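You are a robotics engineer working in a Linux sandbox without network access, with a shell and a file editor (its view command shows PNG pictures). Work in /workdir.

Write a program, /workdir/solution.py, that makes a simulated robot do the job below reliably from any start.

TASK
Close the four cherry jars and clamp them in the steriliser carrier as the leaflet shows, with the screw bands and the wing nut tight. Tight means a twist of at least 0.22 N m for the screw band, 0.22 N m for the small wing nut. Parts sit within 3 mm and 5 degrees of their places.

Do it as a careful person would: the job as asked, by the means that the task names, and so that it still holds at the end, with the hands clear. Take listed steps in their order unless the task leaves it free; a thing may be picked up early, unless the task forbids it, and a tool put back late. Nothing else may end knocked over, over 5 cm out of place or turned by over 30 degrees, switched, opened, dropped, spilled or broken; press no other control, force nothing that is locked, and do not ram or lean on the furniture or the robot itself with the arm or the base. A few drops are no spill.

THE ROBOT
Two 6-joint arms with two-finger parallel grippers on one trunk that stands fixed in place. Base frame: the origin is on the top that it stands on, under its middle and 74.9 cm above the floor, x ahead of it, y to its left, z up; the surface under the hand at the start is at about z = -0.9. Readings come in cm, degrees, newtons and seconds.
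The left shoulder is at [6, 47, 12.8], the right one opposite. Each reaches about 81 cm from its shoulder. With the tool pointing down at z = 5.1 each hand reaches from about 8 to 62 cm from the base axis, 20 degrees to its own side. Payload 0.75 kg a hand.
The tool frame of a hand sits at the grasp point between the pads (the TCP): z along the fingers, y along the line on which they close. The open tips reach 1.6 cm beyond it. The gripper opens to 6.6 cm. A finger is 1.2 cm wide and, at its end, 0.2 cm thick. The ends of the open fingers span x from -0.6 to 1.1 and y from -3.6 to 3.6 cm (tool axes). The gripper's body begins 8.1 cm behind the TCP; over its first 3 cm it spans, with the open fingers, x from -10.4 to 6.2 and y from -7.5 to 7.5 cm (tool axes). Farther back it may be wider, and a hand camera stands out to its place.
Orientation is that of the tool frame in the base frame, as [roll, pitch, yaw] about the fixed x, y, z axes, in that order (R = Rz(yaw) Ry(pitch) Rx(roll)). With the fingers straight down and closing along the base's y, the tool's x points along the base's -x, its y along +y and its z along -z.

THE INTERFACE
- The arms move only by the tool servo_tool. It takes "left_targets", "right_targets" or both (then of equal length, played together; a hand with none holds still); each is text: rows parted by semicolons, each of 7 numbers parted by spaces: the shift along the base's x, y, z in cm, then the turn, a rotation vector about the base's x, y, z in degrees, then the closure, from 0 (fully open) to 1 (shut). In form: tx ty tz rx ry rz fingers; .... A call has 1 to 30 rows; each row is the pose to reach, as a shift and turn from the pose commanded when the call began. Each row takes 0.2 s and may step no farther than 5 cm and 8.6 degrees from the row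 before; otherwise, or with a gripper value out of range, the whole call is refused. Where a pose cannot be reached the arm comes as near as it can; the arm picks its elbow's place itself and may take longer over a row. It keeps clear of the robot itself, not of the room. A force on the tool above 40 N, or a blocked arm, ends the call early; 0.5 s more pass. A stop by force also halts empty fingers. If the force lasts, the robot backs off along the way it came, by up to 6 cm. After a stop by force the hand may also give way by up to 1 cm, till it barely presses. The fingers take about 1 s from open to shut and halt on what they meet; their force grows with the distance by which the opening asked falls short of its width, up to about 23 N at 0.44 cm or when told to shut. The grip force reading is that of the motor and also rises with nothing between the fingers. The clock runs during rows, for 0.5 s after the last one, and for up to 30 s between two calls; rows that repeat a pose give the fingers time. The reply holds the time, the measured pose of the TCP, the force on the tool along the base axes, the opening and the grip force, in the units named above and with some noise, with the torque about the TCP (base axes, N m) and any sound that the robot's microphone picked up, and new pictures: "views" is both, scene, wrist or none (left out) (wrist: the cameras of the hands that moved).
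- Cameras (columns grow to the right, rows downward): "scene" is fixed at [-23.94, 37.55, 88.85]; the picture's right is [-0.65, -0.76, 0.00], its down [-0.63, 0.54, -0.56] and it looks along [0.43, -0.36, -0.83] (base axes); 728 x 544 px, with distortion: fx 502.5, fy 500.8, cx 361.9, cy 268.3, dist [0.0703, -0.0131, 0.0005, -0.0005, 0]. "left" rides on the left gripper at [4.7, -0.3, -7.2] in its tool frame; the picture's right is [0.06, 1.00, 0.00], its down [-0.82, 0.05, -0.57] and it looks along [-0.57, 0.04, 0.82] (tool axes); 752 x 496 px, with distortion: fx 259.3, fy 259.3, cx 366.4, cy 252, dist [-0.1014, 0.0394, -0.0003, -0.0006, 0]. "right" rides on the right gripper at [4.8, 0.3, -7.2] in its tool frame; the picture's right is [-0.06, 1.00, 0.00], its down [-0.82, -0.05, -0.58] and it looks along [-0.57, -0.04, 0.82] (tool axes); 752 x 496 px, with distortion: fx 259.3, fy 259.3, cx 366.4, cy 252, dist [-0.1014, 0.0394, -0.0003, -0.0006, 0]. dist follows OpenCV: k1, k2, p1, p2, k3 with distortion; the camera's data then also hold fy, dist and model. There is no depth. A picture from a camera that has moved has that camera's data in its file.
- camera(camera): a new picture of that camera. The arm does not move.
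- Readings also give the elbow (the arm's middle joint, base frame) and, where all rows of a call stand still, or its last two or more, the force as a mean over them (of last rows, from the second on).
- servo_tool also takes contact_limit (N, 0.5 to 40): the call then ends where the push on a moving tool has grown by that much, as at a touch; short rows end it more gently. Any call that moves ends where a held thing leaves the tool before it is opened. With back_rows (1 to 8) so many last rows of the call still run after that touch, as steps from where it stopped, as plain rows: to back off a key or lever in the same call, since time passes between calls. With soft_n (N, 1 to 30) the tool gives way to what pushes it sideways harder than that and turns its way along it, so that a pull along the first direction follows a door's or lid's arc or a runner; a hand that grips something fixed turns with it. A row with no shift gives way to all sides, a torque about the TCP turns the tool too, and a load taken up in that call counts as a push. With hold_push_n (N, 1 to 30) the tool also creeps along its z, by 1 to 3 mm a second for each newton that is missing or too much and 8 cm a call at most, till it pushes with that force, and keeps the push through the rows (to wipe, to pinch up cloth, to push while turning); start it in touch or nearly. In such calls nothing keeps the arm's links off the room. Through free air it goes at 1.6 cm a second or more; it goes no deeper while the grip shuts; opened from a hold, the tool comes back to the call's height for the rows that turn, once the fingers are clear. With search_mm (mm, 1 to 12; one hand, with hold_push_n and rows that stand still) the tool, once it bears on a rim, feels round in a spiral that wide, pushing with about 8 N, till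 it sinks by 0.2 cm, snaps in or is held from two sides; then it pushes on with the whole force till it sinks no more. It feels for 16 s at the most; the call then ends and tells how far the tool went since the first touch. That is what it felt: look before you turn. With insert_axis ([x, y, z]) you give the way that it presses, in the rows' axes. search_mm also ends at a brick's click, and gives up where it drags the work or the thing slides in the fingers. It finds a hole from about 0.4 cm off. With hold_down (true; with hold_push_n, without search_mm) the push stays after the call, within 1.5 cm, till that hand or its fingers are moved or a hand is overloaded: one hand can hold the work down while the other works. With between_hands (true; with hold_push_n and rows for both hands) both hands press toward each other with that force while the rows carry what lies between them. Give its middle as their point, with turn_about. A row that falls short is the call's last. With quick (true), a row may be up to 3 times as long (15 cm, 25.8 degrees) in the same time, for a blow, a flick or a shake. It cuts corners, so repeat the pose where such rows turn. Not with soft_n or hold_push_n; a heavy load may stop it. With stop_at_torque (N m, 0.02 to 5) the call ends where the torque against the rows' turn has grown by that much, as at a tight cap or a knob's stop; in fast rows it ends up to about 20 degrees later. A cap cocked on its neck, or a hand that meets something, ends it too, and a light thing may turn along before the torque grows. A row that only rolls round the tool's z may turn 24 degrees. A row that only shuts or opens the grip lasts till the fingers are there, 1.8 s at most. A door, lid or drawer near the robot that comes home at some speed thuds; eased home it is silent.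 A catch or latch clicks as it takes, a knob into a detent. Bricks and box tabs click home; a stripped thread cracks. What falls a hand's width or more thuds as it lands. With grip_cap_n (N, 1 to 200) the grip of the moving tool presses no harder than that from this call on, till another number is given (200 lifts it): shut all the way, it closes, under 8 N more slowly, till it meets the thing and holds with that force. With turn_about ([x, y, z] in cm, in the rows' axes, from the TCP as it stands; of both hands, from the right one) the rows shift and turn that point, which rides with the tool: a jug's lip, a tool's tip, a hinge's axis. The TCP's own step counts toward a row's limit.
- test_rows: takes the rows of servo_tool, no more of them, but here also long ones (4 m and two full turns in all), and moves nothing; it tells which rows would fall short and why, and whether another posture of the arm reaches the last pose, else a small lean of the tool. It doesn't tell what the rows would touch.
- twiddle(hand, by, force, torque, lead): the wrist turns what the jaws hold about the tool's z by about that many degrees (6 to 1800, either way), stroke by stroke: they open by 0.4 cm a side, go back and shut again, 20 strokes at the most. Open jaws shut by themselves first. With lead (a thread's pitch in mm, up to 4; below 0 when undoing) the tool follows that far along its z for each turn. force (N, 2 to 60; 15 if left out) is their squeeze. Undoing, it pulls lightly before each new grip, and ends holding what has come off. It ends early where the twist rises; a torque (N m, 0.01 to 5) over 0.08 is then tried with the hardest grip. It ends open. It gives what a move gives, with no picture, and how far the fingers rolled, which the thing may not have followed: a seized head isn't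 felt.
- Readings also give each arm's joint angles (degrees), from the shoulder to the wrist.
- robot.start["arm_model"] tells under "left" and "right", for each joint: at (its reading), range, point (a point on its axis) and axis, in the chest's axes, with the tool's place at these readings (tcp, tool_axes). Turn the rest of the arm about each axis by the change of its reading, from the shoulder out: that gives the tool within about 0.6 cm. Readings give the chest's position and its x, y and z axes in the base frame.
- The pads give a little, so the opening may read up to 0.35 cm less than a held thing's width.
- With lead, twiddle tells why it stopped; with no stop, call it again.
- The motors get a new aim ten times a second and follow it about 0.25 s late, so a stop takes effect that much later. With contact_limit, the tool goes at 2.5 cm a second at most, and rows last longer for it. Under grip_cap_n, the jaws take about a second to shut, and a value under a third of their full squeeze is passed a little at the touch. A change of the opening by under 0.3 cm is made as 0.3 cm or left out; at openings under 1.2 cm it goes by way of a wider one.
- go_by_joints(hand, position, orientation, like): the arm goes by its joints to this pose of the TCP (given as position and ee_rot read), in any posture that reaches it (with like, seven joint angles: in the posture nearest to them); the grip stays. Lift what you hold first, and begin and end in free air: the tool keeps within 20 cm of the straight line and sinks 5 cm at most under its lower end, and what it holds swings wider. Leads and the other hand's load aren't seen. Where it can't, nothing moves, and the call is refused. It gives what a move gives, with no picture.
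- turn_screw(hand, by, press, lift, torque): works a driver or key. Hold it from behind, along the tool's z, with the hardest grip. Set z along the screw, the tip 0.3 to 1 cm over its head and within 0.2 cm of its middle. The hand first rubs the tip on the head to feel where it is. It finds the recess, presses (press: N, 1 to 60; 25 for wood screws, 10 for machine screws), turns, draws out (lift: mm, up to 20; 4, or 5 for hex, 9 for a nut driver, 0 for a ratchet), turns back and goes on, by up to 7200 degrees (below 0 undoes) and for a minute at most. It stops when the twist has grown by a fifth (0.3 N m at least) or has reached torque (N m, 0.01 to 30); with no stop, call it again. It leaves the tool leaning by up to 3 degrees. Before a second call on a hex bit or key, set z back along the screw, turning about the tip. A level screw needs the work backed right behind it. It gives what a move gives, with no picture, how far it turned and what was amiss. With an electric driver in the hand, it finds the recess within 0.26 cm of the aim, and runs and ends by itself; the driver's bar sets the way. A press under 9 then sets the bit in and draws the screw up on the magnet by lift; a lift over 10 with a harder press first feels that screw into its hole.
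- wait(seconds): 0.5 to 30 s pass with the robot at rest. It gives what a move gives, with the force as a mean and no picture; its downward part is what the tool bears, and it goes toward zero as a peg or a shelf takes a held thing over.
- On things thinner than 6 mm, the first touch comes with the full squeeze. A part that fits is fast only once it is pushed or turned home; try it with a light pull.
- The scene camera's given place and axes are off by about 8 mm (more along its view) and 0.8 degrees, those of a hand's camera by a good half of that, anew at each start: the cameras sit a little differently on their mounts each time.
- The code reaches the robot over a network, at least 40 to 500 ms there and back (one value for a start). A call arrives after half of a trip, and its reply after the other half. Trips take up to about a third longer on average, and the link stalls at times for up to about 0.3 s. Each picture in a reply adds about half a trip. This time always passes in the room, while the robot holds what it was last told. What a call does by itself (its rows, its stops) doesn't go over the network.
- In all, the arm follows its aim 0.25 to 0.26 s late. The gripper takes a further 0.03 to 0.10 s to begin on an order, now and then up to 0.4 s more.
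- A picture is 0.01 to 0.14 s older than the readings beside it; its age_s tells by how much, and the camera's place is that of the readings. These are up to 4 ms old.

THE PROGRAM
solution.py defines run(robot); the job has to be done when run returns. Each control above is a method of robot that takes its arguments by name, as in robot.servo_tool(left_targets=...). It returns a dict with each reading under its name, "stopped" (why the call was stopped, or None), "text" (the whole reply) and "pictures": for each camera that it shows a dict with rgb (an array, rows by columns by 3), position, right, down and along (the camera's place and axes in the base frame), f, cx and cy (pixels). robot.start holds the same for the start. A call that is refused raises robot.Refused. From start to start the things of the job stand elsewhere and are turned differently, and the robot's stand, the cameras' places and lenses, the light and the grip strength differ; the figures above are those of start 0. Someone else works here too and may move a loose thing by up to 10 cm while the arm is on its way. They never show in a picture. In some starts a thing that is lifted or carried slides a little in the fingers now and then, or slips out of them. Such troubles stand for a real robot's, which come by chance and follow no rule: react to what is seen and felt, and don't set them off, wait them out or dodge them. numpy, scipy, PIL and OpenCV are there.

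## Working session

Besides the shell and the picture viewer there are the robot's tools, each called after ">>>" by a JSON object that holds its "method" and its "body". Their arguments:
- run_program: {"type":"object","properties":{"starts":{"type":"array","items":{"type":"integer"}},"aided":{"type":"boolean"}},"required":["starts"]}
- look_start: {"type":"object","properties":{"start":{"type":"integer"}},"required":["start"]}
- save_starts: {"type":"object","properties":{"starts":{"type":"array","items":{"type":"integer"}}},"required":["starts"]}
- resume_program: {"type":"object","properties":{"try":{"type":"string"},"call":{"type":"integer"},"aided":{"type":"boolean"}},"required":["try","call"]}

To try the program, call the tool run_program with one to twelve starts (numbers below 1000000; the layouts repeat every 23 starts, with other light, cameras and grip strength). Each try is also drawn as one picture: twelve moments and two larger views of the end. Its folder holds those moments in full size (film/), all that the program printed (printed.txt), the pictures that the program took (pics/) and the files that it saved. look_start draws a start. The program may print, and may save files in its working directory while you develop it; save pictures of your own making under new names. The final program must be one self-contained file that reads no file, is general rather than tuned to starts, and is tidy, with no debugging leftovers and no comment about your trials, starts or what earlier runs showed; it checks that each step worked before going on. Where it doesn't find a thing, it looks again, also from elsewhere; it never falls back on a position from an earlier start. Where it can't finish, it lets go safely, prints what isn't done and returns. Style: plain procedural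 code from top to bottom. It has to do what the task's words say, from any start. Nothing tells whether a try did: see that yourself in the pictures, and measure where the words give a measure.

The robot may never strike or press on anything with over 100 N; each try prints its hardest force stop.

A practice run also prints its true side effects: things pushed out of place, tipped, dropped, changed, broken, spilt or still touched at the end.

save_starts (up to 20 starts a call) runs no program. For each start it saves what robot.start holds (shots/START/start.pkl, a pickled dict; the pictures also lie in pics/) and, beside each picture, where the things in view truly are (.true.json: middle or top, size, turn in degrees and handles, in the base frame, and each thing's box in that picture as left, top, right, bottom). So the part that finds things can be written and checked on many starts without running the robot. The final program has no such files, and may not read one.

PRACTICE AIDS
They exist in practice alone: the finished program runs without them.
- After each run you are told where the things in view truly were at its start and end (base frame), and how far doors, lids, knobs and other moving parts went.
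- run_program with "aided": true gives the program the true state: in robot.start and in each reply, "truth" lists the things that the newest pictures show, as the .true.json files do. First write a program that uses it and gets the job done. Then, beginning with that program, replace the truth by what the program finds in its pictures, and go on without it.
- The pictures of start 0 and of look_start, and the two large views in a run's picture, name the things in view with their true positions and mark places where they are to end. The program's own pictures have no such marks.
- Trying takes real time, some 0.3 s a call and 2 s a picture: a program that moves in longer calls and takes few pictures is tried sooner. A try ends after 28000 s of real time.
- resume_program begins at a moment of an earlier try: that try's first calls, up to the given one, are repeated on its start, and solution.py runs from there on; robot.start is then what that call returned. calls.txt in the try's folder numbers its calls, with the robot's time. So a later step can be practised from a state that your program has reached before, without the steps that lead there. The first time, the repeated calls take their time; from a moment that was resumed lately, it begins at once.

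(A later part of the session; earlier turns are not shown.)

```bash
cd /workdir; cat src/p4_task.py; cat dev/harness.py; cat dev/build.sh; cat /tmp/t12.txt | tail -30
```

```text
# ---------------------------------------------------------------- looking round

# Where the left hand looks from (x, y, z, heading) and at (x, y); the right hand mirrors it.
LOOKOUTS = [(20, 6, 30, -70, 21, 0), (10, 22, 30, -70, 8, 18), (25, 22, 30, -50, 26, 20),
            (36, 12, 28, -40, 46, 4), (42, 30, 30, -30, 48, 28), (28, 42, 30, -60, 28, 42)]
# Views of the carrier: distance toward the shoulder, sideways and up, and the hand's roll.
CARRIER_VIEWS = [(3, 0, 18, 0), (7, -6, 18, -70), (4, 0, 17, -140), (18, 10, 16, -10), (6, 7, 22, 70), (10, 0, 20, 140)]
TABLE_CORNERS = (-12, -55), (84, 60)
LEAST_SCORE = {"jar": 0.3, "stopper": 0.55, "band": 0.2, "cross": 0.45, "nut": 0.3, "leaflet": 0.3}


def scan(cell, arm):
    """Pictures of an arm's side of the table; each round turns the hand another way."""
    make_room(cell, arm)
    side, views = SIDE[arm["hand"]], []
    for x, y, z, heading, at_x, at_y in LOOKOUTS:
        heading += (0, 60, -40)[cell["rounds"] % 3]
        travel(cell, arm, tool_pose((x, y * side, z), heading * side, np.array([at_x - x, (at_y - y) * side, -z])))
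        views.append(look(arm))
    return views


def circle_carrier(cell, arm, centre):
    side, views = SIDE[arm["hand"]], []
    outward = bearing(centre - SHOULDER[arm["hand"]])
    for back, aside, up, roll in CARRIER_VIEWS:
        for farther in range(20):
            offset = direction(outward) * -(back + farther) + direction(outward + 90) * aside * side + Z * up
            goal = tool_pose(centre + offset, outward + roll * side, -offset)
            if reachable(arm, goal):
                travel(cell, arm, goal)
                views.append(dict(look(arm), aimed=True))
                break
    return views


def list_parts(cell, views):
    """Note the loose parts that the views show, clear of the robot, the carrier and the leaflet."""
    cell["loose"] = []
    for kind in ("leaflet", "stopper", "cross", "jar", "band", "nut"):
        posts = posts_of(cell)
        wanted = len(SEATS.get(kind, [None])) - sum(part["kind"] == kind for part in cell["placed"])
        found = [{"kind": kind, "pose": pose} for score, pose in spot(kind, views, *TABLE_CORNERS, cell["table"])
                 if score > LEAST_SCORE[kind] and (norm(posts[:, :2] - pose[:2, 3], axis=1) - posts[:, 2]).min() > 0.5
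                 and sum(name == kind and norm(place - pose[:3, 3]) < 3 for name, place in cell["mistaken"]) < 2]
        cell["loose"] += found[:wanted]
    cell["rounds"] += 1


def survey(cell):
    list_parts(cell, [view for arm in cell["arms"] for view in scan(cell, arm)])


def get_bearings(cell):
    """Find the carrier, calibrate both arms on it and find the parts."""
    for _ in range(3):
        views, carrier = [], None
        for arm in cell["arms"]:
            seen = scan(cell, arm)
            note_wood(arm, seen)
            found = [entry for view in seen for entry in spot("carrier", [view], (0, -40), (60, 40), cell["table"])[:1]]
            if found:
                carrier = max(found, key=lambda entry: entry[0])[1]
                views += seen + circle_carrier(cell, arm, carrier[:3, 3])
        carrier = None if carrier is None else calibrate(cell["arms"], views, carrier)
        if carrier is not None:
            cell.update(carrier=carrier, table=carrier[2, 3])
            list_parts(cell, views)
            return
        cell["rounds"] += 1
    raise RuntimeError("the carrier was not found")


def find_assembly(cell, view, others=()):
    """The carrier's pose as this view shows it, or None."""
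    pose, share, _ = fit(view, assembly(cell), [0.3, 0.3, 0.05, 0.1, 0.1, 2], others)
    if share < 0.4:
        return None
    cell["carrier"] = frame((*pose[:2, 3], cell["table"]), Z * bearing(pose[:, 0]))
    return pose


# ---------------------------------------------------------------- planning grips

# Where the parts end, in the carrier's frame; a band and the nut on the start of their thread.
SEATS = {"jar": [frame((x, y, 0.8)) for x, y in WELLS], "stopper": [frame((x, y, 7.4)) for x, y in WELLS],
         "band": [frame((x, y, 7.6)) for x, y in WELLS], "cross": [frame(Z * 9.3, Z * 45)], "nut": [frame(Z * 12.1)]}
# How each is held: the height and width of the pinch and its place along the tool's x, the turns of
# the hand to the part, the turn after which the grip repeats, and how deep the part goes into its seat.
GRIPS = {
    "jar": {"height": 4.9, "widths": [5.5], "forward": 0.25, "twists": [0], "period": 15, "depth": 1.6},
    "stopper": {"height": 1.1, "widths": [4.8], "forward": 0.25, "twists": [0], "period": 15, "depth": 0.6},
    "band": {"height": 1.15, "widths": [5.65], "forward": 0.25, "twists": [0], "period": 15, "depth": 1.0},
    "cross": {"height": 1.35, "widths": [2.3], "forward": 0.25, "twists": [45, 20, 70], "period": 90, "depth": 3.2},
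    "nut": {"height": 0.9, "widths": [1.7, 5.3], "forward": 0.15, "twists": [0, 20, -20, 90], "period": 180, "depth": 0.4},
}
LEANS = (0, 8, -8, 16, 24, 32)
HOVER = 3.2


def grip_of(kind, lean, twist, forward):
    """The tool's pose in the frame of the part that it holds."""
    return (frame(Z * GRIPS[kind]["height"], Z * twist) @ frame(rotation=Y * (180 - lean)) @ frame((-forward, 0, -1.0)))


def best_turn(arm, pose, grip, period, rise, posts, roll=0):
    """Of the part's like turns, the one with the most room for the hand, as (merit, pose)."""
    best = (-np.inf, pose)
    for yaw in range(0, 360, period):
        turned = pose @ frame(rotation=Z * yaw)
        tool = turned @ grip
        if reachable(arm, moved(tool, Z * rise)) and reachable(arm, tool):
            room, joints = clearance(tool, posts), joints_for(arm, tool)
            merit = min(room, 1.5) - 0.002 * abs(joints[5] - roll) - 0.03 * max(42 - joints[2], 0)
            if room > 0.3 and merit > best[0]:
                best = (merit, turned)
    return best


def plan_route(cell, part, target, seated=True):
    """The best way for one hand to take a part to a target pose; its merit is -inf if there is none."""
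    kind, spec = part["kind"], GRIPS[part["kind"]]
    screwed_at_once = seated and kind == "nut"
    rest = dict(cell, loose=[other for other in cell["loose"] if other is not part])
    around_part, around_target = posts_of(rest, part["pose"][:3, 3]), posts_of(rest, target[:3, 3])
    best = {"merit": -np.inf}
    for lean in [0] if screwed_at_once else LEANS:
        for twist in spec["twists"]:
            cost = 0.04 * abs(lean) + 0.01 * abs(twist - spec["twists"][0])
            for arm in cell["arms"] if best["merit"] < 3 - cost else []:
                grip = grip_of(kind, lean, twist, spec["forward"])
                taking, start = best_turn(arm, part["pose"], grip, spec["period"], HOVER, around_part)
                giving, end = best_turn(arm, target, grip, 90 if seated and kind == "cross" else 15,
                                        spec["depth"] + 1, around_target, -90 * screwed_at_once)
                if taking + giving - cost > best["merit"]:
                    best = {"merit": taking + giving - cost, "arm": arm, "part": part, "grip": grip, "from": start, "to": end}
    return best


def plan_relay(cell, part, target):
    """A route to a free place on the table from which the part can go on to its target."""
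    posts = posts_of(dict(cell, loose=[other for other in cell["loose"] if other is not part]))
    size = max(np.hypot(x, y) + radius for x, y, _, radius, _, _ in SHAPES[part["kind"]]["solids"])
    places = [np.array([x, y, cell["table"]]) for x in range(10, 50, 2) for y in range(-30, 31, 2)]
    places = [place for place in places if (norm(posts[:, :2] - place[:2], axis=1) - posts[:, 2]).min() > size + 1.5]
    for place in sorted(places, key=lambda place: max(norm(place - shoulder) for shoulder in SHOULDER.values()))[:40]:
        route = plan_route(cell, part, frame(place), seated=False)
        if route["merit"] > -np.inf and plan_route(cell, dict(part, pose=route["to"]), target)["merit"] > -np.inf:
            return route
    return None


# ---------------------------------------------------------------- picking and placing

def holds(arm, kind):
    return arm["closure"] == 1 and any(abs(reading(arm, "grip_width") - width) < 0.45 for width in GRIPS[kind]["widths"])


def level(pose):
    return frame(pose[:3, 3], Z * bearing(pose[:, 0]))


def rise(arm, height):
    here = tool_of(arm)
    move_freely(arm, upright_path(arm, here, here[2, 3], here[2, 3] + height)[1:], pace=1.5)


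def let_go(arm):
    play(arm, [arm["joints"]])
    set_opening(arm, FULL_OPENING)


def close_in(cell, arm, kind, pose, grip, view, others):
    """Bring the open fingers round a part that the view shows, and shut them on it."""
    for height in (HOVER, 0, None):
        pose, share, _ = fit(view, [{"kind": kind, "pose": pose}], [0.5, 0.5, 0.1, 0.1, 0.1, 6], others, search=20)
        if share < 0.4:
            return False
        goal = moved(level(pose) @ grip, Z * (height or 0))
        if height:
            move_freely(arm, upright_path(arm, goal, max(tool_of(arm)[2, 3], goal[2, 3]), goal[2, 3]), pace=3)
        elif norm(goal[:2, 3] - tool_of(arm)[:2, 3]) > 0.2:
            settle(arm, moved(goal, Z * (tool_of(arm)[2, 3] - goal[2, 3])), upright=0.5)
        if not height and not settle(arm, goal, sideways=0.12):
            return False
        if height is not None:
            view = look(arm)
    set_opening(arm, 0)
    return holds(arm, kind)


def pick(cell, route):
    """Take a loose part off the table. Returns whether the hand holds it."""
    arm, part, pose = route["arm"], route["part"], route["from"]
    kind, place = part["kind"], pose[:3, 3]
    cell["loose"] = [other for other in cell["loose"] if other is not part]
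    make_room(cell, arm)
    travel(cell, arm, moved(pose @ route["grip"], Z * 13))
    view = look(arm)
    found = [seen for score, seen in spot(kind, [view], place - 14, place + 14, cell["table"])
             if score > LEAST_SCORE[kind] and norm(seen[:3, 3] - place) < 3]
    if not found:
        cell["mistaken"].append((kind, place))
        return False
    if close_in(cell, arm, kind, nearest_turn(found[0], pose, GRIPS[kind]["period"]), route["grip"], view, cell["loose"]):
        rise(arm, 2)
    if not holds(arm, kind):
        let_go(arm)
    return holds(arm, kind)


def in_hand(arm, kind, grip, view):
    """The held part as the view shows it, or None."""
    tool = tool_of(arm)
    pose, share, _ = fit(view, [{"kind": kind, "pose": tool @ inv(grip)}], [0.2, 0.1, 0.2, 0.5, 1.5, 3],
                         search=20, axes=tool[:3, :3])
    return {"kind": kind, "pose": pose} if share > 0.4 and holds(arm, kind) else None


def miss_of(arm, goal, foot):
    return apply(tool_of(arm), foot) - apply(goal, foot)


def dab(arm, goal, foot, depth, offsets):
    """Dab the held part on its seat, at each of the offsets in turn. Returns whether it went in."""
    settle(arm, moved(goal, Z * (depth + 0.9)), foot, upright=0.3)
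    bias = miss_of(arm, goal, foot)
    above, below = tool_of(arm), moved(tool_of(arm), Z * (depth - 0.65 - bias[2]))
    for offset, following in zip(offsets, np.roll(offsets, -1, 0)):
        move(arm, [joints_for(arm, below) + wrist_nudge(arm, foot, offset - bias)], pace=0.3)
        miss = miss_of(arm, goal, foot)
        if miss[2] < depth - 0.3 or arm["reply"]["stopped"]:
            return not arm["reply"]["stopped"]
        bias = bias + 0.6 * (miss - offset)
        move(arm, [joints_for(arm, above) + wrist_nudge(arm, foot, following - bias)], pace=1)
    return False


def lower(arm, goal, foot):
    """Lower the held part in short steps and press it home. Returns how far above the goal it stays."""
    gap = miss_of(arm, goal, foot)[2]
    while not arm["reply"]["stopped"]:
        if gap > 0.15:
            move(arm, [joints_for(arm, moved(tool_of(arm), -Z * min(gap + 0.1, 0.9)))], pace=0.3)
        if gap - miss_of(arm, goal, foot)[2] < 0.15:
            play(arm, np.linspace(arm["aim"], pressing(arm, 8), 4))
        before, gap = gap, miss_of(arm, goal, foot)[2]
        if before - gap < 0.1 or gap < -0.3:
            break
    return gap


def set_down(cell, route, pose):
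    """Stand the held part on the table."""
    arm, grip, kind = route["arm"], route["grip"], route["part"]["kind"]
    travel(cell, arm, moved(pose @ grip, Z * 2), grip[2, 3])
    held = in_hand(arm, kind, grip, look(arm))
    if held:
        grip = inv(held["pose"]) @ tool_of(arm)
    if holds(arm, kind):
        settle(arm, moved(pose @ grip, Z * 0.6), sideways=0.3, upright=0.3)
        lower(arm, pose @ grip, inv(grip)[:3, 3])
        cell["loose"].append({"kind": kind, "pose": pose})
    let_go(arm)


def insert(cell, arm, kind, grip, seat):
    """Put the held part, which hovers over its seat, into it. Returns whether it went in."""
    depth, dabs = GRIPS[kind]["depth"], np.arange(36)
    spiral = direction(137.5 * dabs) * 0.03 * np.sqrt(np.maximum(dabs - 2, 0))[:, None]
    for offsets in np.split(spiral, 12):
        view = look(arm)
        held = in_hand(arm, kind, grip, view)
        carrier = find_assembly(cell, view, [held]) if held else None
        if carrier is None:
            return False
        grip = inv(held["pose"]) @ tool_of(arm)
        target = carrier @ seat
        goal, foot = (target if kind == "cross" else nearest_turn(target, held["pose"], 1)) @ grip, inv(grip)[:3, 3]
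        if dab(arm, goal, foot, depth, offsets) and holds(arm, kind):
            if lower(arm, goal, foot) < 0.3:
                return True
            rise(arm, depth + 1 - miss_of(arm, goal, foot)[2])
    return False


def inspect(cell, arm, kind, seat):
    """Where a part that should be on that seat is, in the carrier's frame, or None."""
    view = look(arm)
    carrier = find_assembly(cell, view, [{"kind": kind, "pose": cell["carrier"] @ seat}])
    if carrier is None:
        return None
    pose, share, _ = fit(view, [{"kind": kind, "pose": carrier @ seat}], [0.2, 0.2, 0.2, 1, 1, 5], assembly(cell))
    return inv(carrier) @ pose if share > 0.4 else None


# ---------------------------------------------------------------- screwing

# The turn of one stroke and the height of the part's foot when home.
THREADS = {"band": {"stroke": 110, "home": 7.0}, "nut": {"stroke": 180, "home": 11.5}}
SNUG, TIGHT_ENOUGH, TIGHT = 0.1, 0.25, 0.3     # N m


def plan_strokes(cell, kind, pose):
    """The arm and the part's turn with which a whole stroke has the most room."""
    grip, posts, best = grip_of(kind, 0, GRIPS[kind]["twists"][0], 0), posts_of(cell, pose[:3, 3]), (-np.inf, None, None)
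    sweep = np.linspace(0, THREADS[kind]["stroke"], 8)
    for arm in cell["arms"]:
        for yaw in range(0, 360, 5 if kind == "band" else 180):
            start = pose @ frame(rotation=Z * yaw)
            roll = joints_for(arm, start @ grip)[5]
            if reachable(arm, moved(start @ grip, Z * 0.5)) and roll + sweep[-1] < HIGHEST[5]:
                room = min(clearance(start @ frame(-0.5 * Z, -Z * turn) @ grip, posts) for turn in sweep)
                merit = min(room, 1.5) - 0.001 * abs(roll + sweep[4]) - 0.02 * norm(tool_of(arm)[:3, 3] - pose[:3, 3])
                if merit > best[0]:
                    best = (merit, arm, start)
    return best[1], best[2], grip


def turn_by(arm, angle):
    """Roll the tool on clockwise. Returns the torque that it meets then, its own friction included."""
    play(arm, np.linspace(arm["aim"], arm["aim"] + angle * ROLL, int(np.ceil(angle / 8)) + 1)[1:])
    return reading(arm, "wrist_torque")[2]


def run_down(arm, angle, steps, friction):
    """Turn with a light push, in so many steps. Returns whether the part came snug."""
    play(arm, [pressing(arm, 7)])
    for _ in range(steps):
        if turn_by(arm, angle / steps) > friction + SNUG and np.mean([turn_by(arm, 2) for _ in range(3)]) > friction + SNUG:
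            return True
    return False


def tighten(arm, friction):
    """Twist on by small steps, bearing down ever harder so that what is below can't turn along.

    Returns the highest twist that three steps in a row have shown.
    """
    light, hard, height = pressing(arm, 7), pressing(arm, 22), tool_of(arm)[2, 3]
    twists, best = [0, 0], 0
    for step, aim in enumerate(np.linspace(light, hard, 20)):
        play(arm, [aim + 2.5 * step * ROLL])
        twists.append(reading(arm, "wrist_torque")[2] - friction)
        best = max(best, np.mean(twists[-3:]))
        if best > TIGHT or tool_of(arm)[2, 3] < height - 0.4 or (step > 8 and best < SNUG):
            break
    return best


def screw_home(cell, kind, seat, holder=None):
    """Run a band or the nut down its thread by strokes and tighten it. Returns its last seat, or None."""
    thread, frictions, twists, snug = THREADS[kind], [], [], False
    arm, pose, grip = plan_strokes(cell, kind, cell["carrier"] @ level(seat))
    if arm is None:
        return None
    if holder is None:
        make_room(cell, arm)
        over = moved(pose @ grip, Z * HOVER)
        if norm(tool_of(arm)[:3, 3] - over[:3, 3]) > 3:
            travel(cell, arm, over)
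        move_freely(arm, [within_reach(arm, over)])
        settle(arm, true_tool(arm, within_reach(arm, moved(pose @ grip, Z * 1.7))), Z * 1.6, upright=0.3)
    seat = inv(cell["carrier"]) @ pose
    for _ in range(30):
        if not holds(arm, kind):
            settle(arm, cell["carrier"] @ seat @ grip, sideways=0.2, upright=0.3)
            seen = inspect(cell, arm, kind, seat)
            if seen is None:
                return None
            seat = level(seen)
            settle(arm, cell["carrier"] @ seat @ grip @ frame(-X * (0.25 if snug else 0.1)), sideways=0.07)
            set_opening(arm, 0)
        start, friction = arm["joints"][5], np.median(frictions or [0.07])
        if snug:
            twists.append(tighten(arm, friction))
            snug = twists[-1] > SNUG
        else:
            snug = run_down(arm, thread["stroke"], 7 if seat[2, 3] - thread["home"] < 0.3 else 1, friction)
        turned = arm["joints"][5] - start
        seat = seat @ frame(rotation=-Z * turned)
        let_go(arm)
        settle(arm, cell["carrier"] @ seat @ grip, sideways=0.15, upright=0.3)
        if twists and max(twists) > (TIGHT if len(twists) < 3 else TIGHT_ENOUGH):
            rise(arm, HOVER)
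            return inspect(cell, arm, kind, seat)
        back = turned if kind == "band" else 180 * round((arm["joints"][5] + 90) / 180)
        seat = seat @ frame(rotation=Z * back)
        move_freely(arm, [arm["joints"] - back * ROLL])
        frictions.append(-reading(arm, "wrist_torque")[2])
    return None


# ---------------------------------------------------------------- the job

def empty_seats(cell, kind):
    """The seats that still want such a part, each moved toward the middle of what it goes on."""
    seats = []
    for seat in SEATS[kind]:
        below = [part for part in cell["placed"] if norm(part["seat"][:2, 3] - seat[:2, 3]) < 2]
        if not any(part["kind"] == kind for part in below):
            middles = [seat[:2, 3]] + [part["seat"][:2, 3] for part in below[-1:] * 2 if kind != "nut"]
            seats.append(moved(seat, np.r_[np.mean(middles, 0) - seat[:2, 3], 0]))
    return seats


def choose_route(cell, kind, seats):
    """The part and seat to join next, so that the rest stay as easy as may be."""
    parts = [part for part in cell["loose"] if part["kind"] == kind]
    routes = [[plan_route(cell, part, cell["carrier"] @ seat) for seat in seats] for part in parts]
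    merits = np.maximum([[route["merit"] for route in row] for row in routes], -10)
    row, column = max(zip(*linear_sum_assignment(-merits)), key=lambda pair: merits[pair])
    return parts[row], column, routes[row][column]


def install(cell, route, seat):
    """Carry the held part to its seat and fasten it. Returns where it sits then, or None."""
    arm, grip, kind = route["arm"], route["grip"], route["part"]["kind"]
    travel(cell, arm, moved(cell["carrier"] @ seat @ grip, Z * (GRIPS[kind]["depth"] + 1.5)), grip[2, 3])
    if not insert(cell, arm, kind, grip, seat):
        if holds(arm, kind):
            set_down(cell, route, route["from"])
        let_go(arm)
        return None
    if kind == "nut":
        return screw_home(cell, kind, seat, arm)
    let_go(arm)
    rise(arm, HOVER)
    seat = inspect(cell, arm, kind, seat)
    return screw_home(cell, kind, seat) if kind == "band" and seat is not None else seat


def fit_all(cell, kind):
    """Put every part of one kind in its place."""
    setbacks = 0
    while seats := empty_seats(cell, kind):
        if setbacks > 5:
            raise RuntimeError(f"a {kind} could not be put in its place")
        if any(part["kind"] == kind for part in cell["loose"]):
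            part, index, route = choose_route(cell, kind, seats)
            if route["merit"] == -np.inf:
                route = plan_relay(cell, part, cell["carrier"] @ seats[index])
                if route and pick(cell, route):
                    set_down(cell, route, route["to"])
                    setbacks += 0.5
                    continue
            elif pick(cell, route):
                seat = install(cell, route, inv(cell["carrier"]) @ route["to"])
                if seat is not None:
                    cell["placed"].append({"kind": kind, "seat": level(seat)})
                    continue
        setbacks += 1
        survey(cell)


def run(robot):
    cell = {"arms": [new_arm(robot, hand) for hand in ("right", "left")], "table": -0.5,
            "loose": [], "placed": [], "mistaken": [], "rounds": 0}
    try:
        get_bearings(cell)
        for kind in SEATS:
            fit_all(cell, kind)
        print("Done: the jars are closed and clamped.")
    except RuntimeError as error:
        print("Not done:", error)
    for arm in cell["arms"]:
        let_go(arm)
        park(cell, arm)


# ================= development harness =================
import pickle, sys, time, traceback, copy
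np.set_printoptions(precision=2, suppress=True, linewidth=220, legacy='1.25')
DEV = dict(n=0, fits=[], truth={}, out=None, cell=None, clock=0, views={})
def say(*a): print(DEV['n'], 't%.0f' % DEV['clock'], *a, file=DEV['out'], flush=True)
def stack(): return '>'.join([f.name for f in traceback.extract_stack() if f.name in OWN and f.name not in ('run','fit_all','play','move','move_freely','fit','install')][-3:])
def strip(arm): return {k: v for k, v in arm.items() if k not in ('robot', 'reply')}
class Tap:
    def __init__(s, r): s.r = r; s.start = r.start; s.Refused = r.Refused
    def test_rows(s, **k): DEV['n'] += 1; return s.r.test_rows(**k)
    def servo_tool(s, **k):
        r = s.r.servo_tool(**k); DEV['n'] += 1; DEV['clock'] = r['clock']; h = 'left' if 'left_targets' in k else 'right'; c = DEV['cell']
        arm = [a for a in c['arms'] if a['hand'] == h][0]; q = inverse(h, read_tool(r, h)); T = true_tool(arm, q)
        ex = {a: b for a, b in r.items() if not any(x in a for x in ('position','ee_rot','wrist_','grip_width','finger_force','joint','elbow','chest','clock','text','pictures','truth','stopped','mean force','arm_model'))}
        say('  .', h[0], stack(), k[h + '_targets'].count(';') + 1, T[:3, 3] - Z * c['table'], 'tl', np.degrees(T[:2, 2]).round(1), 'q5 %.1f' % q[5], 'F', r[h + '_wrist_force'], 'Tz', r[h + '_wrist_torque'][2], 'w', r[h + '_grip_width'], r[h + '_finger_force'], r['stopped'] or '', ex or '')
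        if r['stopped'] and 'torque' not in r['stopped'] or ex: say('!!', stack(), r['stopped'], ex)
        if r['pictures']: DEV['truth'] = r.get('truth', []); DEV['rgb'] = r['pictures'][h]['rgb']
        return r
OWN = {k for k, v in list(globals().items()) if getattr(v, '__code__', None) and v.__globals__ is globals()} - {'say', 'stack'}
def tap(name, after):
    f = globals()[name]
    def g(*a, **k):
        t = time.process_time(); r = f(*a, **k); DEV['dt'] = time.process_time() - t; after(r, *a, **k); return r
    globals()[name] = g
def after_view(v, arm, reply):
    v['n'] = DEV['n']; v['truth'] = DEV['truth']
    DEV['views'][v['n']] = dict({k: x for k, x in v.items() if k not in ('image', 'arm')}, hand=arm['hand'], png=cv2.imencode('.png', DEV['rgb'])[1])
def after_fit(r, view, parts, spread, others=(), **k):
    if 'sight_carrier' in stack(): return
    kind = parts[0]['kind']; t = [t for t in view['truth'] if kind in t['name']]; s = ''
    if t:
        t = min(t, key=lambda t: norm(t['centre'] - r[0][:3, 3])); s = 'TRUE %s %s yaw %s tilt %s' % (t['centre'][:2], t['foot_top_z'][0], t['yaw'], t['tilt'])
    say(' fit', stack(), kind, r[0][:3, 3], 'yaw %.0f' % bearing(r[0][:, 0]), 'd', difference(r[0], parts[0]['pose']), 'share %.2f' % r[1], s)
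    DEV['fits'].append(dict(n=view['n'], parts=copy.deepcopy(parts), spread=spread, others=copy.deepcopy(list(others)), k=k, pose=r[0], share=r[1], where=stack()))
def snapshot(cell):
    DEV.setdefault('cells', {})[DEV['n']] = copy.deepcopy(dict(cell, arms=[strip(a) for a in cell['arms']]))
def after_route(r, cell, kind, seats):
    snapshot(cell); rt = r[2]
    say('ROUTE', kind, r[0]['pose'][:2, 3], 'merit %.2f' % rt['merit'], 'cpu %.1f' % DEV['dt'], *([rt['arm']['hand'], 'to', rt['to'][:2, 3], 'lean %.0f' % np.degrees(np.arccos(-rt['grip'][2, 2].clip(-1, 1)))] + [rt['arm']['slack']] if 'arm' in rt else []))
tap('play', lambda *a, **k: snapshot(DEV['cell'])); tap('move_freely', lambda *a, **k: snapshot(DEV['cell']))
tap('make_view', after_view); tap('fit', after_fit); tap('choose_route', after_route)
tap('list_parts', lambda r, cell, views: say('PARTS cpu %.1f' % DEV['dt'], [(p['kind'], *p['pose'][:2, 3].round(1).tolist()) for p in cell['loose']]))
tap('calibrate', lambda r, arms, *a: say('CAL cpu %.1f' % DEV['dt'], None if r is None else r[:3, 3], *[a['errors'].round(1) for a in arms]))
for nm in ('pick', 'insert', 'lower', 'tighten', 'dab', 'run_down'): tap(nm, lambda r, *a, nm=nm, **k: say(nm.upper(), "%.2f" % r if isinstance(r, float) else r))
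tap('inspect', lambda r, cell, arm, kind, seat, *a: say('INSPECT', kind, None if r is None else (r[:3, 3], difference(r, seat))))
tap('settle', lambda r, *a, **k: r or say('!! settle failed', stack()))
real_run, real_bearings, real_fit_all = run, get_bearings, fit_all
def get_bearings(cell):
    DEV['cell'] = cell
    if not RESUME: return real_bearings(cell)
    cs = pickle.load(open('/workdir/runs/%s/dev.pkl' % RESUME[0], 'rb'))['cells']; old = cs[max(n for n in cs if n <= RESUME[1])]; DEV['n'] = RESUME[1]
    for a, b in zip(cell['arms'], old.pop('arms')): a.update({k: v for k, v in b.items() if RESUME[1] in cs or k not in ('aim', 'joints', 'closure')})
    cell.update(old)
def run(robot):
    DEV['out'] = open('trace.txt', 'w'); t = Tap(robot)
    if RESUME: t.start = dict(robot.start, pictures=pickle.load(open('/workdir/shots/0/start.pkl', 'rb'))['pictures'])
    try: real_run(t)
    except BaseException: say(traceback.format_exc()); print(traceback.format_exc()[-600:])
    finally:
        snapshot(DEV['cell']); pickle.dump({k: DEV[k] for k in ('fits', 'views', 'cells')}, open('dev.pkl', 'wb'))
#!/bin/bash
# build.sh [clean | RESUME-tuple] [extra python]
cd /workdir
if [ "$1" = clean ]; then cat src/p[1-4]*.py > solution.py
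else (cat src/p[1-4]*.py dev/harness.py; echo "RESUME = ${1:-None}"; echo "$2") > solution.py; fi
python3 -m py_compile solution.py && python3 -c "exec(open('solution.py').read())"
0  | l0(3.0) l0(3.0) l0(2.9) l0(2.7)  | r0(3.0) l0(2.9) r0(2.9) r8(2.4)  | r0(3.0) r0(2.9) r8(2.4) r16(1.9)  | l0(2.3)  | l0(2.9)  27s
1  | l0(3.0) l0(2.9) l0(2.9) l8(2.4)  | r0(3.0) r0(2.9) l8(2.6) r8(2.2)  | r0(3.0) r0(2.8) l16(2.3) r8(1.5)  | l0(2.3)  | l0(2.3)  35s
```

```bash
cd /workdir; cat src/p2_vision.py; ps aux | grep t12 | head -3; cat dev/tr.sh; cat dev/ed.py
```

```text
# ---------------------------------------------------------------- the parts

# A finger's outline in the tool frame, with y counted from its pad.
FINGER = np.array([[-0.25, 0, 1.6], [0.8, 0, 1.6], [0.8, 0.2, 1.6], [1.9, 2.2, -3.4],
                   [2.15, 4.3, -4.0], [1.5, 4.3, -8.0], [-2.2, 0, -8.0]])
WELLS = [(4.2, 4.2), (-4.2, 4.2), (-4.2, -4.2), (4.2, -4.2)]


def spokes(corners, count):
    """The lines along a chain of corners, repeated evenly round z."""
    chains = [apply(frame(rotation=Z * 360 * k / count), corners) for k in range(count)]
    return [line for chain in chains for line in zip(chain, chain[1:])]


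# Each shape stands on its foot. Its edges are rings (x, y, radius, z, side that shows: 1 near,
# -1 far, 0 both), walls (radius, z from, z to) and lines; its solids are tubes (x, y, inner and
# outer radius, z from, z to). It is sought by its edges at one level and by its tone.
SHAPES = {
    "carrier": {
        "rings": [(0, 0, 9.725, 0.7, 0)] + [(x, y, r, 2.38, side) for x, y in WELLS for r, side in ((2.885, -1), (3.195, 1))],
        "walls": [(0.4, 3, 12.3)], "lines": [],
        "solids": [(0, 0, 0, 9.7, 0, 0.68), (0, 0, 0, 0.39, 0, 12.5)] + [(x, y, 2.89, 3.19, 0, 2.38) for x, y in WELLS],
        "level": 2.38, "yaws": range(0, 90, 4), "tone": "pale"},
    "jar": {
        "rings": [(0, 0, 2.8, 0.1, 1), (0, 0, 2.5, 7.2, 0)], "walls": [(2.8, 0.5, 5.2)], "lines": [],
        "solids": [(0, 0, 0, 2.78, 0, 5.5), (0, 0, 2.2, 2.48, 5.5, 7.2)],
        "level": 3.0, "yaws": [0], "tone": "red"},
    "stopper": {
        "rings": [(0, 0, 2.49, 1.18, -1), (0, 0, 2.49, 1.05, 1)], "walls": [], "lines": [],
        "solids": [(0, 0, 0, 2.48, 0.6, 1.18), (0, 0, 0, 1.55, 0, 1.9)],
        "level": 1.15, "yaws": [0], "tone": "pale"},
    "band": {
        "rings": [(0, 0, 2.83, 1.65, 0), (0, 0, 1.83, 1.65, 0)], "walls": [], "lines": [],
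        "solids": [(0, 0, 1.84, 2.82, 1.5, 1.65), (0, 0, 2.6, 2.82, 0, 1.65)],
        "level": 1.65, "yaws": [0], "tone": "gold"},
    "cross": {
        "rings": [(0, 0, 1.205, 2.2, 0), (0, 0, 0.445, 2.2, 0)], "walls": [],
        "lines": spokes([(1.2, 1.08, 0.35), (7.2, 1.08, 0.35), (7.2, -1.08, 0.35), (1.2, -1.08, 0.35)], 4),
        "solids": [(0, 0, 0, 1.19, 0, 2.2)] + [(*direction(a)[:2] * r, 0, 1.06, 0, 0.34)
                                               for a in (0, 90, 180, 270) for r in (1.7, 2.8, 3.9, 5.0, 6.1)],
        "level": 0.35, "yaws": range(0, 90, 4), "tone": "pale"},
    "nut": {
        "rings": [(0, 0, 0.905, 1.4, -1), (0, 0, 0.905, 0, 1), (0, 0, 0.425, 1.4, 0)], "walls": [(0.905, 0.1, 1.4)],
        "lines": [line for y in (-0.26, 0.26) for line in spokes([(1.0, y, 1.33), (2.3, y, 1.75)], 2)],
        "solids": [(0, 0, 0, 0.89, 0, 1.4)] + [(x, 0, 0, 0.25, 0.3, 1.3) for x in (-2.4, -2, -1.6, -1.2, 1.2, 1.6, 2, 2.4)],
        "level": 1.3, "yaws": range(0, 180, 10), "tone": "dark"},
    "leaflet": {
        "rings": [], "walls": [], "lines": spokes([(0, -20, 0), (0, 20, 0)], 1),
        "solids": [(x, y, 0, r, 0, top) for y in np.linspace(-20, 20, 21)
                   for x, r, top in ((1.2, 1.3, 5), (3.2, 1.5, 10), (5.2, 1.7, 17), (8.5, 2.5, 27), (15, 5, 27))],
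        "level": 0.0, "yaws": range(-24, 25, 2), "tone": "pale"},
}


def edges_of(kind, eye):
    """Points and tangents along the edges of a shape, as an eye in the shape's frame sees them."""
    shape = SHAPES[kind]
    points, tangents, lines = [], [], list(shape["lines"])
    for x, y, radius, z, side in shape["rings"]:
        outward = direction(np.linspace(0, 360, int(24 + 12 * radius), endpoint=False))
        ring = outward * radius + (x, y, z)
        shows = ((eye - ring) * outward).sum(1) * side >= 0
        points.append(ring[shows])
        tangents.append(np.cross(Z, outward[shows]))
    for radius, low, high in shape["walls"]:
        if norm(eye[:2]) > radius:
            for side in (-1, 1):
                foot = radius * direction(bearing(eye) + side * np.degrees(np.arccos(radius / norm(eye[:2]))))
                lines.append((foot + low * Z, foot + high * Z))
    for start, end in lines:
        run = np.linspace(start, end, int(norm(end - start) / 0.25) + 3)[1:-1]
        points.append(run)
        tangents.append(np.tile((end - start) / norm(end - start), (len(run), 1)))
    return np.vstack(points), np.vstack(tangents)


def hidden(points, eye, parts):
    """Which points are covered, for that eye, by the solids of the parts."""
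    covered = np.zeros(len(points), bool)
    for part in parts:
        inward = inv(part["pose"])
        sight = apply(inward, eye) - apply(inward, points) + 1e-9
        start = apply(inward, points) + 0.08 * sight / norm(sight, axis=1, keepdims=True)
        for x, y, inner, outer, low, high in SHAPES[part["kind"]]["solids"]:
            enter, leave = np.clip(np.sort((np.array([[low], [high]]) - start[:, 2]) / sight[:, 2], axis=0), 0, 1)
            offset, across = start[:, :2] - (x, y), sight[:, :2]
            closest = np.clip(-(offset * across).sum(1) / (across ** 2).sum(1), enter, leave)
            radii = norm(offset + np.array([enter, closest, leave])[..., None] * across, axis=2)
            covered |= (leave > enter) & (radii[1] < outer) & (radii.max(0) > inner)
    return covered


# ---------------------------------------------------------------- measuring in pictures

def make_view(arm, reply):
    picture = reply["pictures"][arm["hand"]]
    return {"arm": arm, "lens": {key: picture[key] for key in ("f", "fy", "cx", "cy", "dist")},
            "image": cv2.GaussianBlur(picture["rgb"].astype(np.float32), (0, 0), 0.6),
            "joints": inverse(arm["hand"], read_tool(reply, arm["hand"])),
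            "opening": reply[arm["hand"] + "_grip_width"]}


def camera_of(view):
    return true_tool(view["arm"], view["joints"]) @ view["arm"]["mount"]


def project(view, camera, points):
    lens = view["lens"]
    local = apply(inv(camera), points)
    depth = np.maximum(local[..., 2], 0.05)
    x, y = local[..., 0] / depth, local[..., 1] / depth
    k1, k2, p1, p2, k3 = lens["dist"]
    r2 = np.minimum(x * x + y * y, 4.5)
    scale = 1 + r2 * (k1 + r2 * (k2 + r2 * k3))
    return np.stack([lens["cx"] + lens["f"] * (x * scale + 2 * p1 * x * y + p2 * (r2 + 2 * x * x)),
                     lens["cy"] + lens["fy"] * (y * scale + 2 * p2 * x * y + p1 * (r2 + 2 * y * y))], -1)


def sample(image, pixels, how=cv2.INTER_LINEAR):
    pixels = np.clip(pixels, -1e4, 1e4).astype(np.float32)
    return cv2.remap(image, pixels[..., 0], pixels[..., 1], how, borderMode=cv2.BORDER_REPLICATE)


def clear_of_fingers(view):
    """A mask of the pixels that show neither a finger nor the picture's border."""
    mask = np.zeros(view["image"].shape[:2], np.uint8)
    mask[4:-4, 4:-4] = 1
    for side in (-1, 1):
        corners = (FINGER + Y * view["opening"] / 2) * (1, side, 1)
        outline = np.vstack([np.linspace(a, b, 6) for a, b in zip(corners, np.roll(corners, -1, 0))])
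        polygon = [np.clip(project(view, view["arm"]["mount"], outline), -1e4, 1e4).round().astype(np.int32)]
        cv2.fillPoly(mask, polygon, 0)
        cv2.polylines(mask, polygon, True, 0, 9)
    return mask


def visible_edges(view, parts, others=()):
    """The parts' edge points that show in a view, with their pixels and the edges' normals there."""
    camera = camera_of(view)
    points, ahead = [], []
    for part in parts:
        edge, tangents = edges_of(part["kind"], apply(inv(part["pose"]), camera[:3, 3]))
        points.append(apply(part["pose"], edge))
        ahead.append(apply(part["pose"], edge + 0.01 * tangents))
    points = np.vstack(points)
    pixels = project(view, camera, points)
    normals = (project(view, camera, np.vstack(ahead)) - pixels)[:, ::-1] * (1, -1)
    normals /= norm(normals, axis=1, keepdims=True) + 1e-12
    shows = sample(clear_of_fingers(view), pixels[None], cv2.INTER_NEAREST)[0] > 0
    shows &= ~hidden(points, camera[:3, 3], [*parts, *others])
    return points[shows], pixels[shows], normals[shows]


def seek_edges(view, pixels, normals, reach):
    """How far along each normal the likeliest edge lies, in pixels, and how clear it is (0 to 1)."""
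    steps = np.arange(-reach - 1.5, reach + 1.51, 0.5)
    line = pixels[:, None] + steps[:, None] * normals[:, None]
    along = normals[:, None, ::-1] * (1, -1)
    profile = np.mean([sample(view["image"], line + k * along, cv2.INTER_CUBIC) for k in (-1.5, 0, 1.5)], 0)
    slope = np.sqrt(((profile[:, 2:] - profile[:, :-2]) ** 2).mean(2))
    before, here, after, steps = slope[:, :-2], slope[:, 1:-1], slope[:, 2:], steps[2:-2]
    peak = (here >= before) & (here > after) & (here > 2.0)
    best = np.arange(len(pixels)), (peak * np.sqrt(here) * np.exp(-1.4 * (steps / reach) ** 2)).argmax(1)
    fine = 0.25 * (before - after)[best] / np.minimum((before + after - 2 * here)[best], -1e-6)
    return (steps[best[1]] + fine) * peak[best], np.minimum(here[best] / 10, 1) * peak[best]


def best_shift(view, pixels, normals, search):
    """The shift of the whole outline, in pixels, that lays it on the most edges."""
    shifts = np.mgrid[-search:search + 1, -search:search + 1].reshape(2, -1).T
    across, along = (sample(cv2.Scharr(view["image"], -1, *order) / 32, shifts[:, None] + pixels)
                     for order in ((1, 0), (0, 1)))
    slope = ((across + 1j * along) * (normals @ (1, -1j))[:, None])
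    match = (slope ** 2).real.mean(2) / ((abs(slope) ** 2).mean(2) + 3.0 ** 2)
    return shifts[(match.mean(1) - 0.1 * (norm(shifts, axis=1) / search) ** 2).argmax()]


def fit(view, parts, spread, others=(), search=12, reaches=(5, 4, 3, 2, 2), axes=np.eye(3)):
    """Move the parts as one onto their edges in a view.

    spread tells how far off the first part may be, in three shifts and turns along the axes. Returns
    that part's pose, the share of the edges that was found, and the fit's information matrix.
    """
    start = parts[0]["pose"]
    pose, camera = start, camera_of(view)
    axes = np.kron(np.eye(2), axes)
    prior = axes @ np.diag(np.asarray(spread, float) ** -2) @ axes.T
    for turn, reach in enumerate(reaches):
        placed = [dict(part, pose=pose @ inv(start) @ part["pose"]) for part in parts]
        points, pixels, normals = visible_edges(view, placed, others)
        if len(points) < 12:
            return start, 0.0, prior
        if turn == 0:
            offsets, clarity = normals @ best_shift(view, pixels, normals, search), 0.05
        else:
            offsets, clarity = seek_edges(view, pixels, normals, reach)
        rates = ((project(view, camera, points[:, None] + 0.01 * np.eye(3)) - pixels[:, None]) * normals[:, None]).sum(2) / 0.01
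        rates = np.c_[rates, np.radians(np.cross(points - pose[:3, 3], rates))]
        step = np.zeros(6)
        for width in reach * np.array([1, 0.6, 0.4, 0.3, 0.25]):
            weighted = rates.T * clarity / (1 + ((offsets - rates @ step) / width) ** 2)
            information = weighted @ rates + prior
            step = np.linalg.solve(information, weighted @ offsets - prior @ difference(pose, start))
        pose = moved(pose, step[:3], step[3:])
    return pose, np.mean((clarity > 0.3) & (abs(offsets - rates @ step) < 1)), information


# ---------------------------------------------------------------- finding parts on the table

CELL = 0.2


def table_map(views, low, high, height):
    """The views seen from straight above at one height: a grid, its edge directions and its tones."""
    xs, ys = np.meshgrid(np.arange(low[0], high[0], CELL), np.arange(low[1], high[1], CELL))
    grid = np.stack([xs, ys, np.full_like(xs, height)], -1)
    total, sums = np.full(xs.shape, 0.02), 0
    for view in views:
        camera = camera_of(view)
        pixels = project(view, camera, grid)
        shows = cv2.erode(sample(clear_of_fingers(view), pixels, cv2.INTER_NEAREST), np.ones((3, 3)))
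        weight = shows * ((camera[2, 3] - height) / norm(grid - camera[:3, 3], axis=2)) ** 4
        flat = np.log(cv2.GaussianBlur(sample(view["image"], pixels), (0, 0), 0.7) + 10)
        slope = (cv2.Scharr(flat, -1, 1, 0) + 1j * cv2.Scharr(flat, -1, 0, 1)) / 32
        edge = (slope ** 2).mean(2) / ((abs(slope) ** 2).mean(2) + 0.035 ** 2)
        red, green, blue = np.moveaxis(flat - view["arm"]["wood"], 2, 0)
        pale = np.clip((blue - red - 0.1) / 0.2, 0, 1)
        crimson = np.clip((red - green - 0.1) / 0.2, 0, 1)
        dark = np.clip((-red - 0.1) / 0.5, 0, 1) * np.clip((blue - red) / 0.2, 0, 1)
        gold = np.clip((2 * green - red - blue) / 0.15, 0, 1) * (1 - pale)
        sums = sums + weight * np.array([edge, pale, crimson, dark, gold])
        total += weight
    return grid, dict(zip(("edge", "pale", "red", "dark", "gold"), sums / total))


def spot(kind, views, low, high, table):
    """Likely poses of a kind of part on the table between two corners, as (score, pose), best first."""
    shape = SHAPES[kind]
    grid, maps = table_map(views, low, high, table + shape["level"])
    sides = [edges_of(kind, 1e3 * (Z + 0.1 * side * X)) for side in (-1, 1)]
    points, tangents = np.concatenate(sides, axis=1)
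    level = abs(points[:, 2] - shape["level"]) < 0.5
    level &= abs(tangents[:, 2]) < 0.5
    half = int((abs(points[:, :2]).max() + 2.4) / CELL)
    cells = np.dstack(np.meshgrid(*[np.arange(-half, half + 1) * CELL] * 2))
    yaws = np.array(shape["yaws"])
    scores = []
    for yaw in yaws:
        turn = frame(rotation=Z * yaw)
        outline, body = np.zeros(cells.shape[:2], complex), np.zeros(cells.shape[:2], np.uint8)
        column, row, _ = (apply(turn, points[level]) / CELL + half).round().astype(int).T
        np.add.at(outline, (row, column), -(apply(turn, tangents[level]) @ (1, 1j, 0)) ** 2 / max(level.sum(), 1))
        for x, y, inner, outer, _, _ in shape["solids"]:
            radius = norm(cells - apply(turn, (x, y, 0))[:2], axis=2)
            body |= (radius >= inner) & (radius <= outer)
        gap = cv2.distanceTransform(1 - body, cv2.DIST_L2, 3) * CELL
        around = (gap > 0.6) & (gap < 2.3)
        tone = correlate(maps[shape["tone"]].real, body / body.sum() - around / around.sum(), "same", "fft")
        edge = correlate(maps["edge"], outline, "same", "fft").real if level.any() else tone
        scores.append(np.sqrt(np.maximum(edge, 0) * np.maximum(tone, 0)))
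    score, yaw = np.max(scores, 0), yaws[np.argmax(scores, 0)]
    peaks = np.argwhere((score >= cv2.dilate(score, np.ones((35, 35)))) & (score > 0.1))
    found = [(score[r, c], frame((*grid[r, c, :2], table), Z * yaw[r, c])) for r, c in peaks]
    return sorted(found, key=lambda entry: -entry[0])


# ---------------------------------------------------------------- calibration on the empty carrier

# How far off an arm may be: its six joint zeros, the pose of its base and that of its camera.
ARM_SPREAD = np.array([0.8, 0.3, 0.3, 3.0, 1.5, 2.5, 0.4, 0.4, 0.15, 0.35, 0.35, 0.3, 0.3, 0.3, 0.8, 0.35, 0.3, 0.45])


def note_wood(arm, views):
    """Remember the colour of the table as this arm's camera shows it."""
    arm["wood"] = np.log(np.median([view["image"][:200:4, ::4] for view in views], (0, 1, 2)) + 10)


def set_errors(arm, errors):
    shoulder = frame(SHOULDER[arm["hand"]])
    arm["errors"], arm["offsets"] = errors, errors[:6]
    arm["base"] = shoulder @ frame(errors[6:9], errors[9:12]) @ inv(shoulder)
    arm["mount"] = arm["given mount"] @ frame(errors[12:15], errors[15:])


def solve_errors(arms, sightings, carrier):
    """Set the arms' errors so that all sightings agree on one level carrier, and return its pose."""
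    def misfit(values):
        for arm, errors in zip(arms, values[4:].reshape(-1, 18)):
            set_errors(arm, errors * ARM_SPREAD)
        pose = moved(carrier, values[:3], Z * values[3])
        return np.concatenate([values[4:]] + [root @ difference(camera @ inv(camera_of(view)) @ pose, seen)
                                              for view, camera, seen, root in sightings])

    start = np.concatenate([np.zeros(4)] + [arm["errors"] / ARM_SPREAD for arm in arms])
    values = least_squares(misfit, start, loss="soft_l1", f_scale=3, max_nfev=12).x
    misfit(values)
    return moved(carrier, values[:3], Z * values[3])


def sight_carrier(view, guesses, reaches):
    """Fit the empty carrier in a view from the first guess that works, or return None."""
    for guess in guesses:
        part = {"kind": "carrier", "pose": guess}
        pose, share, information = fit(view, [part], [2, 2, 2, 4, 4, 10], reaches=reaches)
        if share > 0.7 and len(visible_edges(view, [dict(part, pose=pose)])[0]) > 130:
            blurred = inv(inv(information) + np.diag([0.02] * 3 + [0.06] * 3) ** 2)
            return view, camera_of(view), pose, np.linalg.cholesky(blurred).T
    return None


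def nearest_turn(pose, like, period):
    """The pose turned about its z by whole periods to come nearest to another."""
    return pose @ frame(rotation=Z * period * round(difference(like, pose)[5] / period))


def calibrate(arms, views, carrier):
    """Work out the errors of both arms from views of the carrier. Returns its pose, or None."""
    for arm in arms:
        sightings = []
        for view in [view for view in views if view["arm"] is arm and view.get("aimed")]:
            centre = carrier[:3, 3]
            guesses = (pose for rise in (0, 1.2, -1.2, 2.4, -2.4)
                       for _, pose in spot("carrier", [view], centre - 18, centre + 18, centre[2] + rise)[:1])
            sighting = sight_carrier(view, (nearest_turn(pose, carrier, 90) for pose in guesses), (10, 10, 8, 6, 4, 3, 2))
            if sighting:
                sightings.append(sighting)
                carrier = solve_errors([arm], sightings, carrier)
        if len(sightings) < 4:
            return None
        arm["carrier"] = carrier
    for _ in range(2):
        sightings = [sight_carrier(view, [view["arm"]["carrier"]], (4, 4, 3, 2)) for view in views]
        carrier = solve_errors(arms, [sighting for sighting in sightings if sighting], carrier)
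        for arm in arms:
            arm["carrier"] = carrier
    return carrier
agent     3893  0.0  0.0   4320  2636 ?        S    02:48   0:00 grep t12
#!/bin/bash
# tr.sh run from to : trace lines ; tr.sh run : summary
f=/workdir/runs/$1/trace.txt
if [ -z "$2" ]; then grep -E "ROUTE|PICK|INSERT|INSPECT|TIGHTEN|DAB False|RUN_DOWN True|!!|PARTS|Error|LOWER" $f | grep -v "PICK True\|INSERT True" | sed 's/array//g' | cut -c1-${W:-150}
else awk -v a=$2 -v b=$3 '$1>=a && $1<=b' $f | grep -v "look 1\|set_opening 1" | sed 's/array//g; s/  */ /g' | cut -c1-${W:-190}; fi
def sub(s,a,b):
    assert a in s,a; return s.replace(a,b)
def between(s,a,b,new):
    i=s.index(a); j=s.index(b,i) if b else len(s); return s[:i]+new+s[j:]
N={1:'p1_geometry',2:'p2_vision',3:'p3_motion',4:'p4_task'}
def rd(i): return open(f'/workdir/src/{N[i]}.py').read()
def wr(i,s): open(f'/workdir/src/{N[i]}.py','w').write(s)
```

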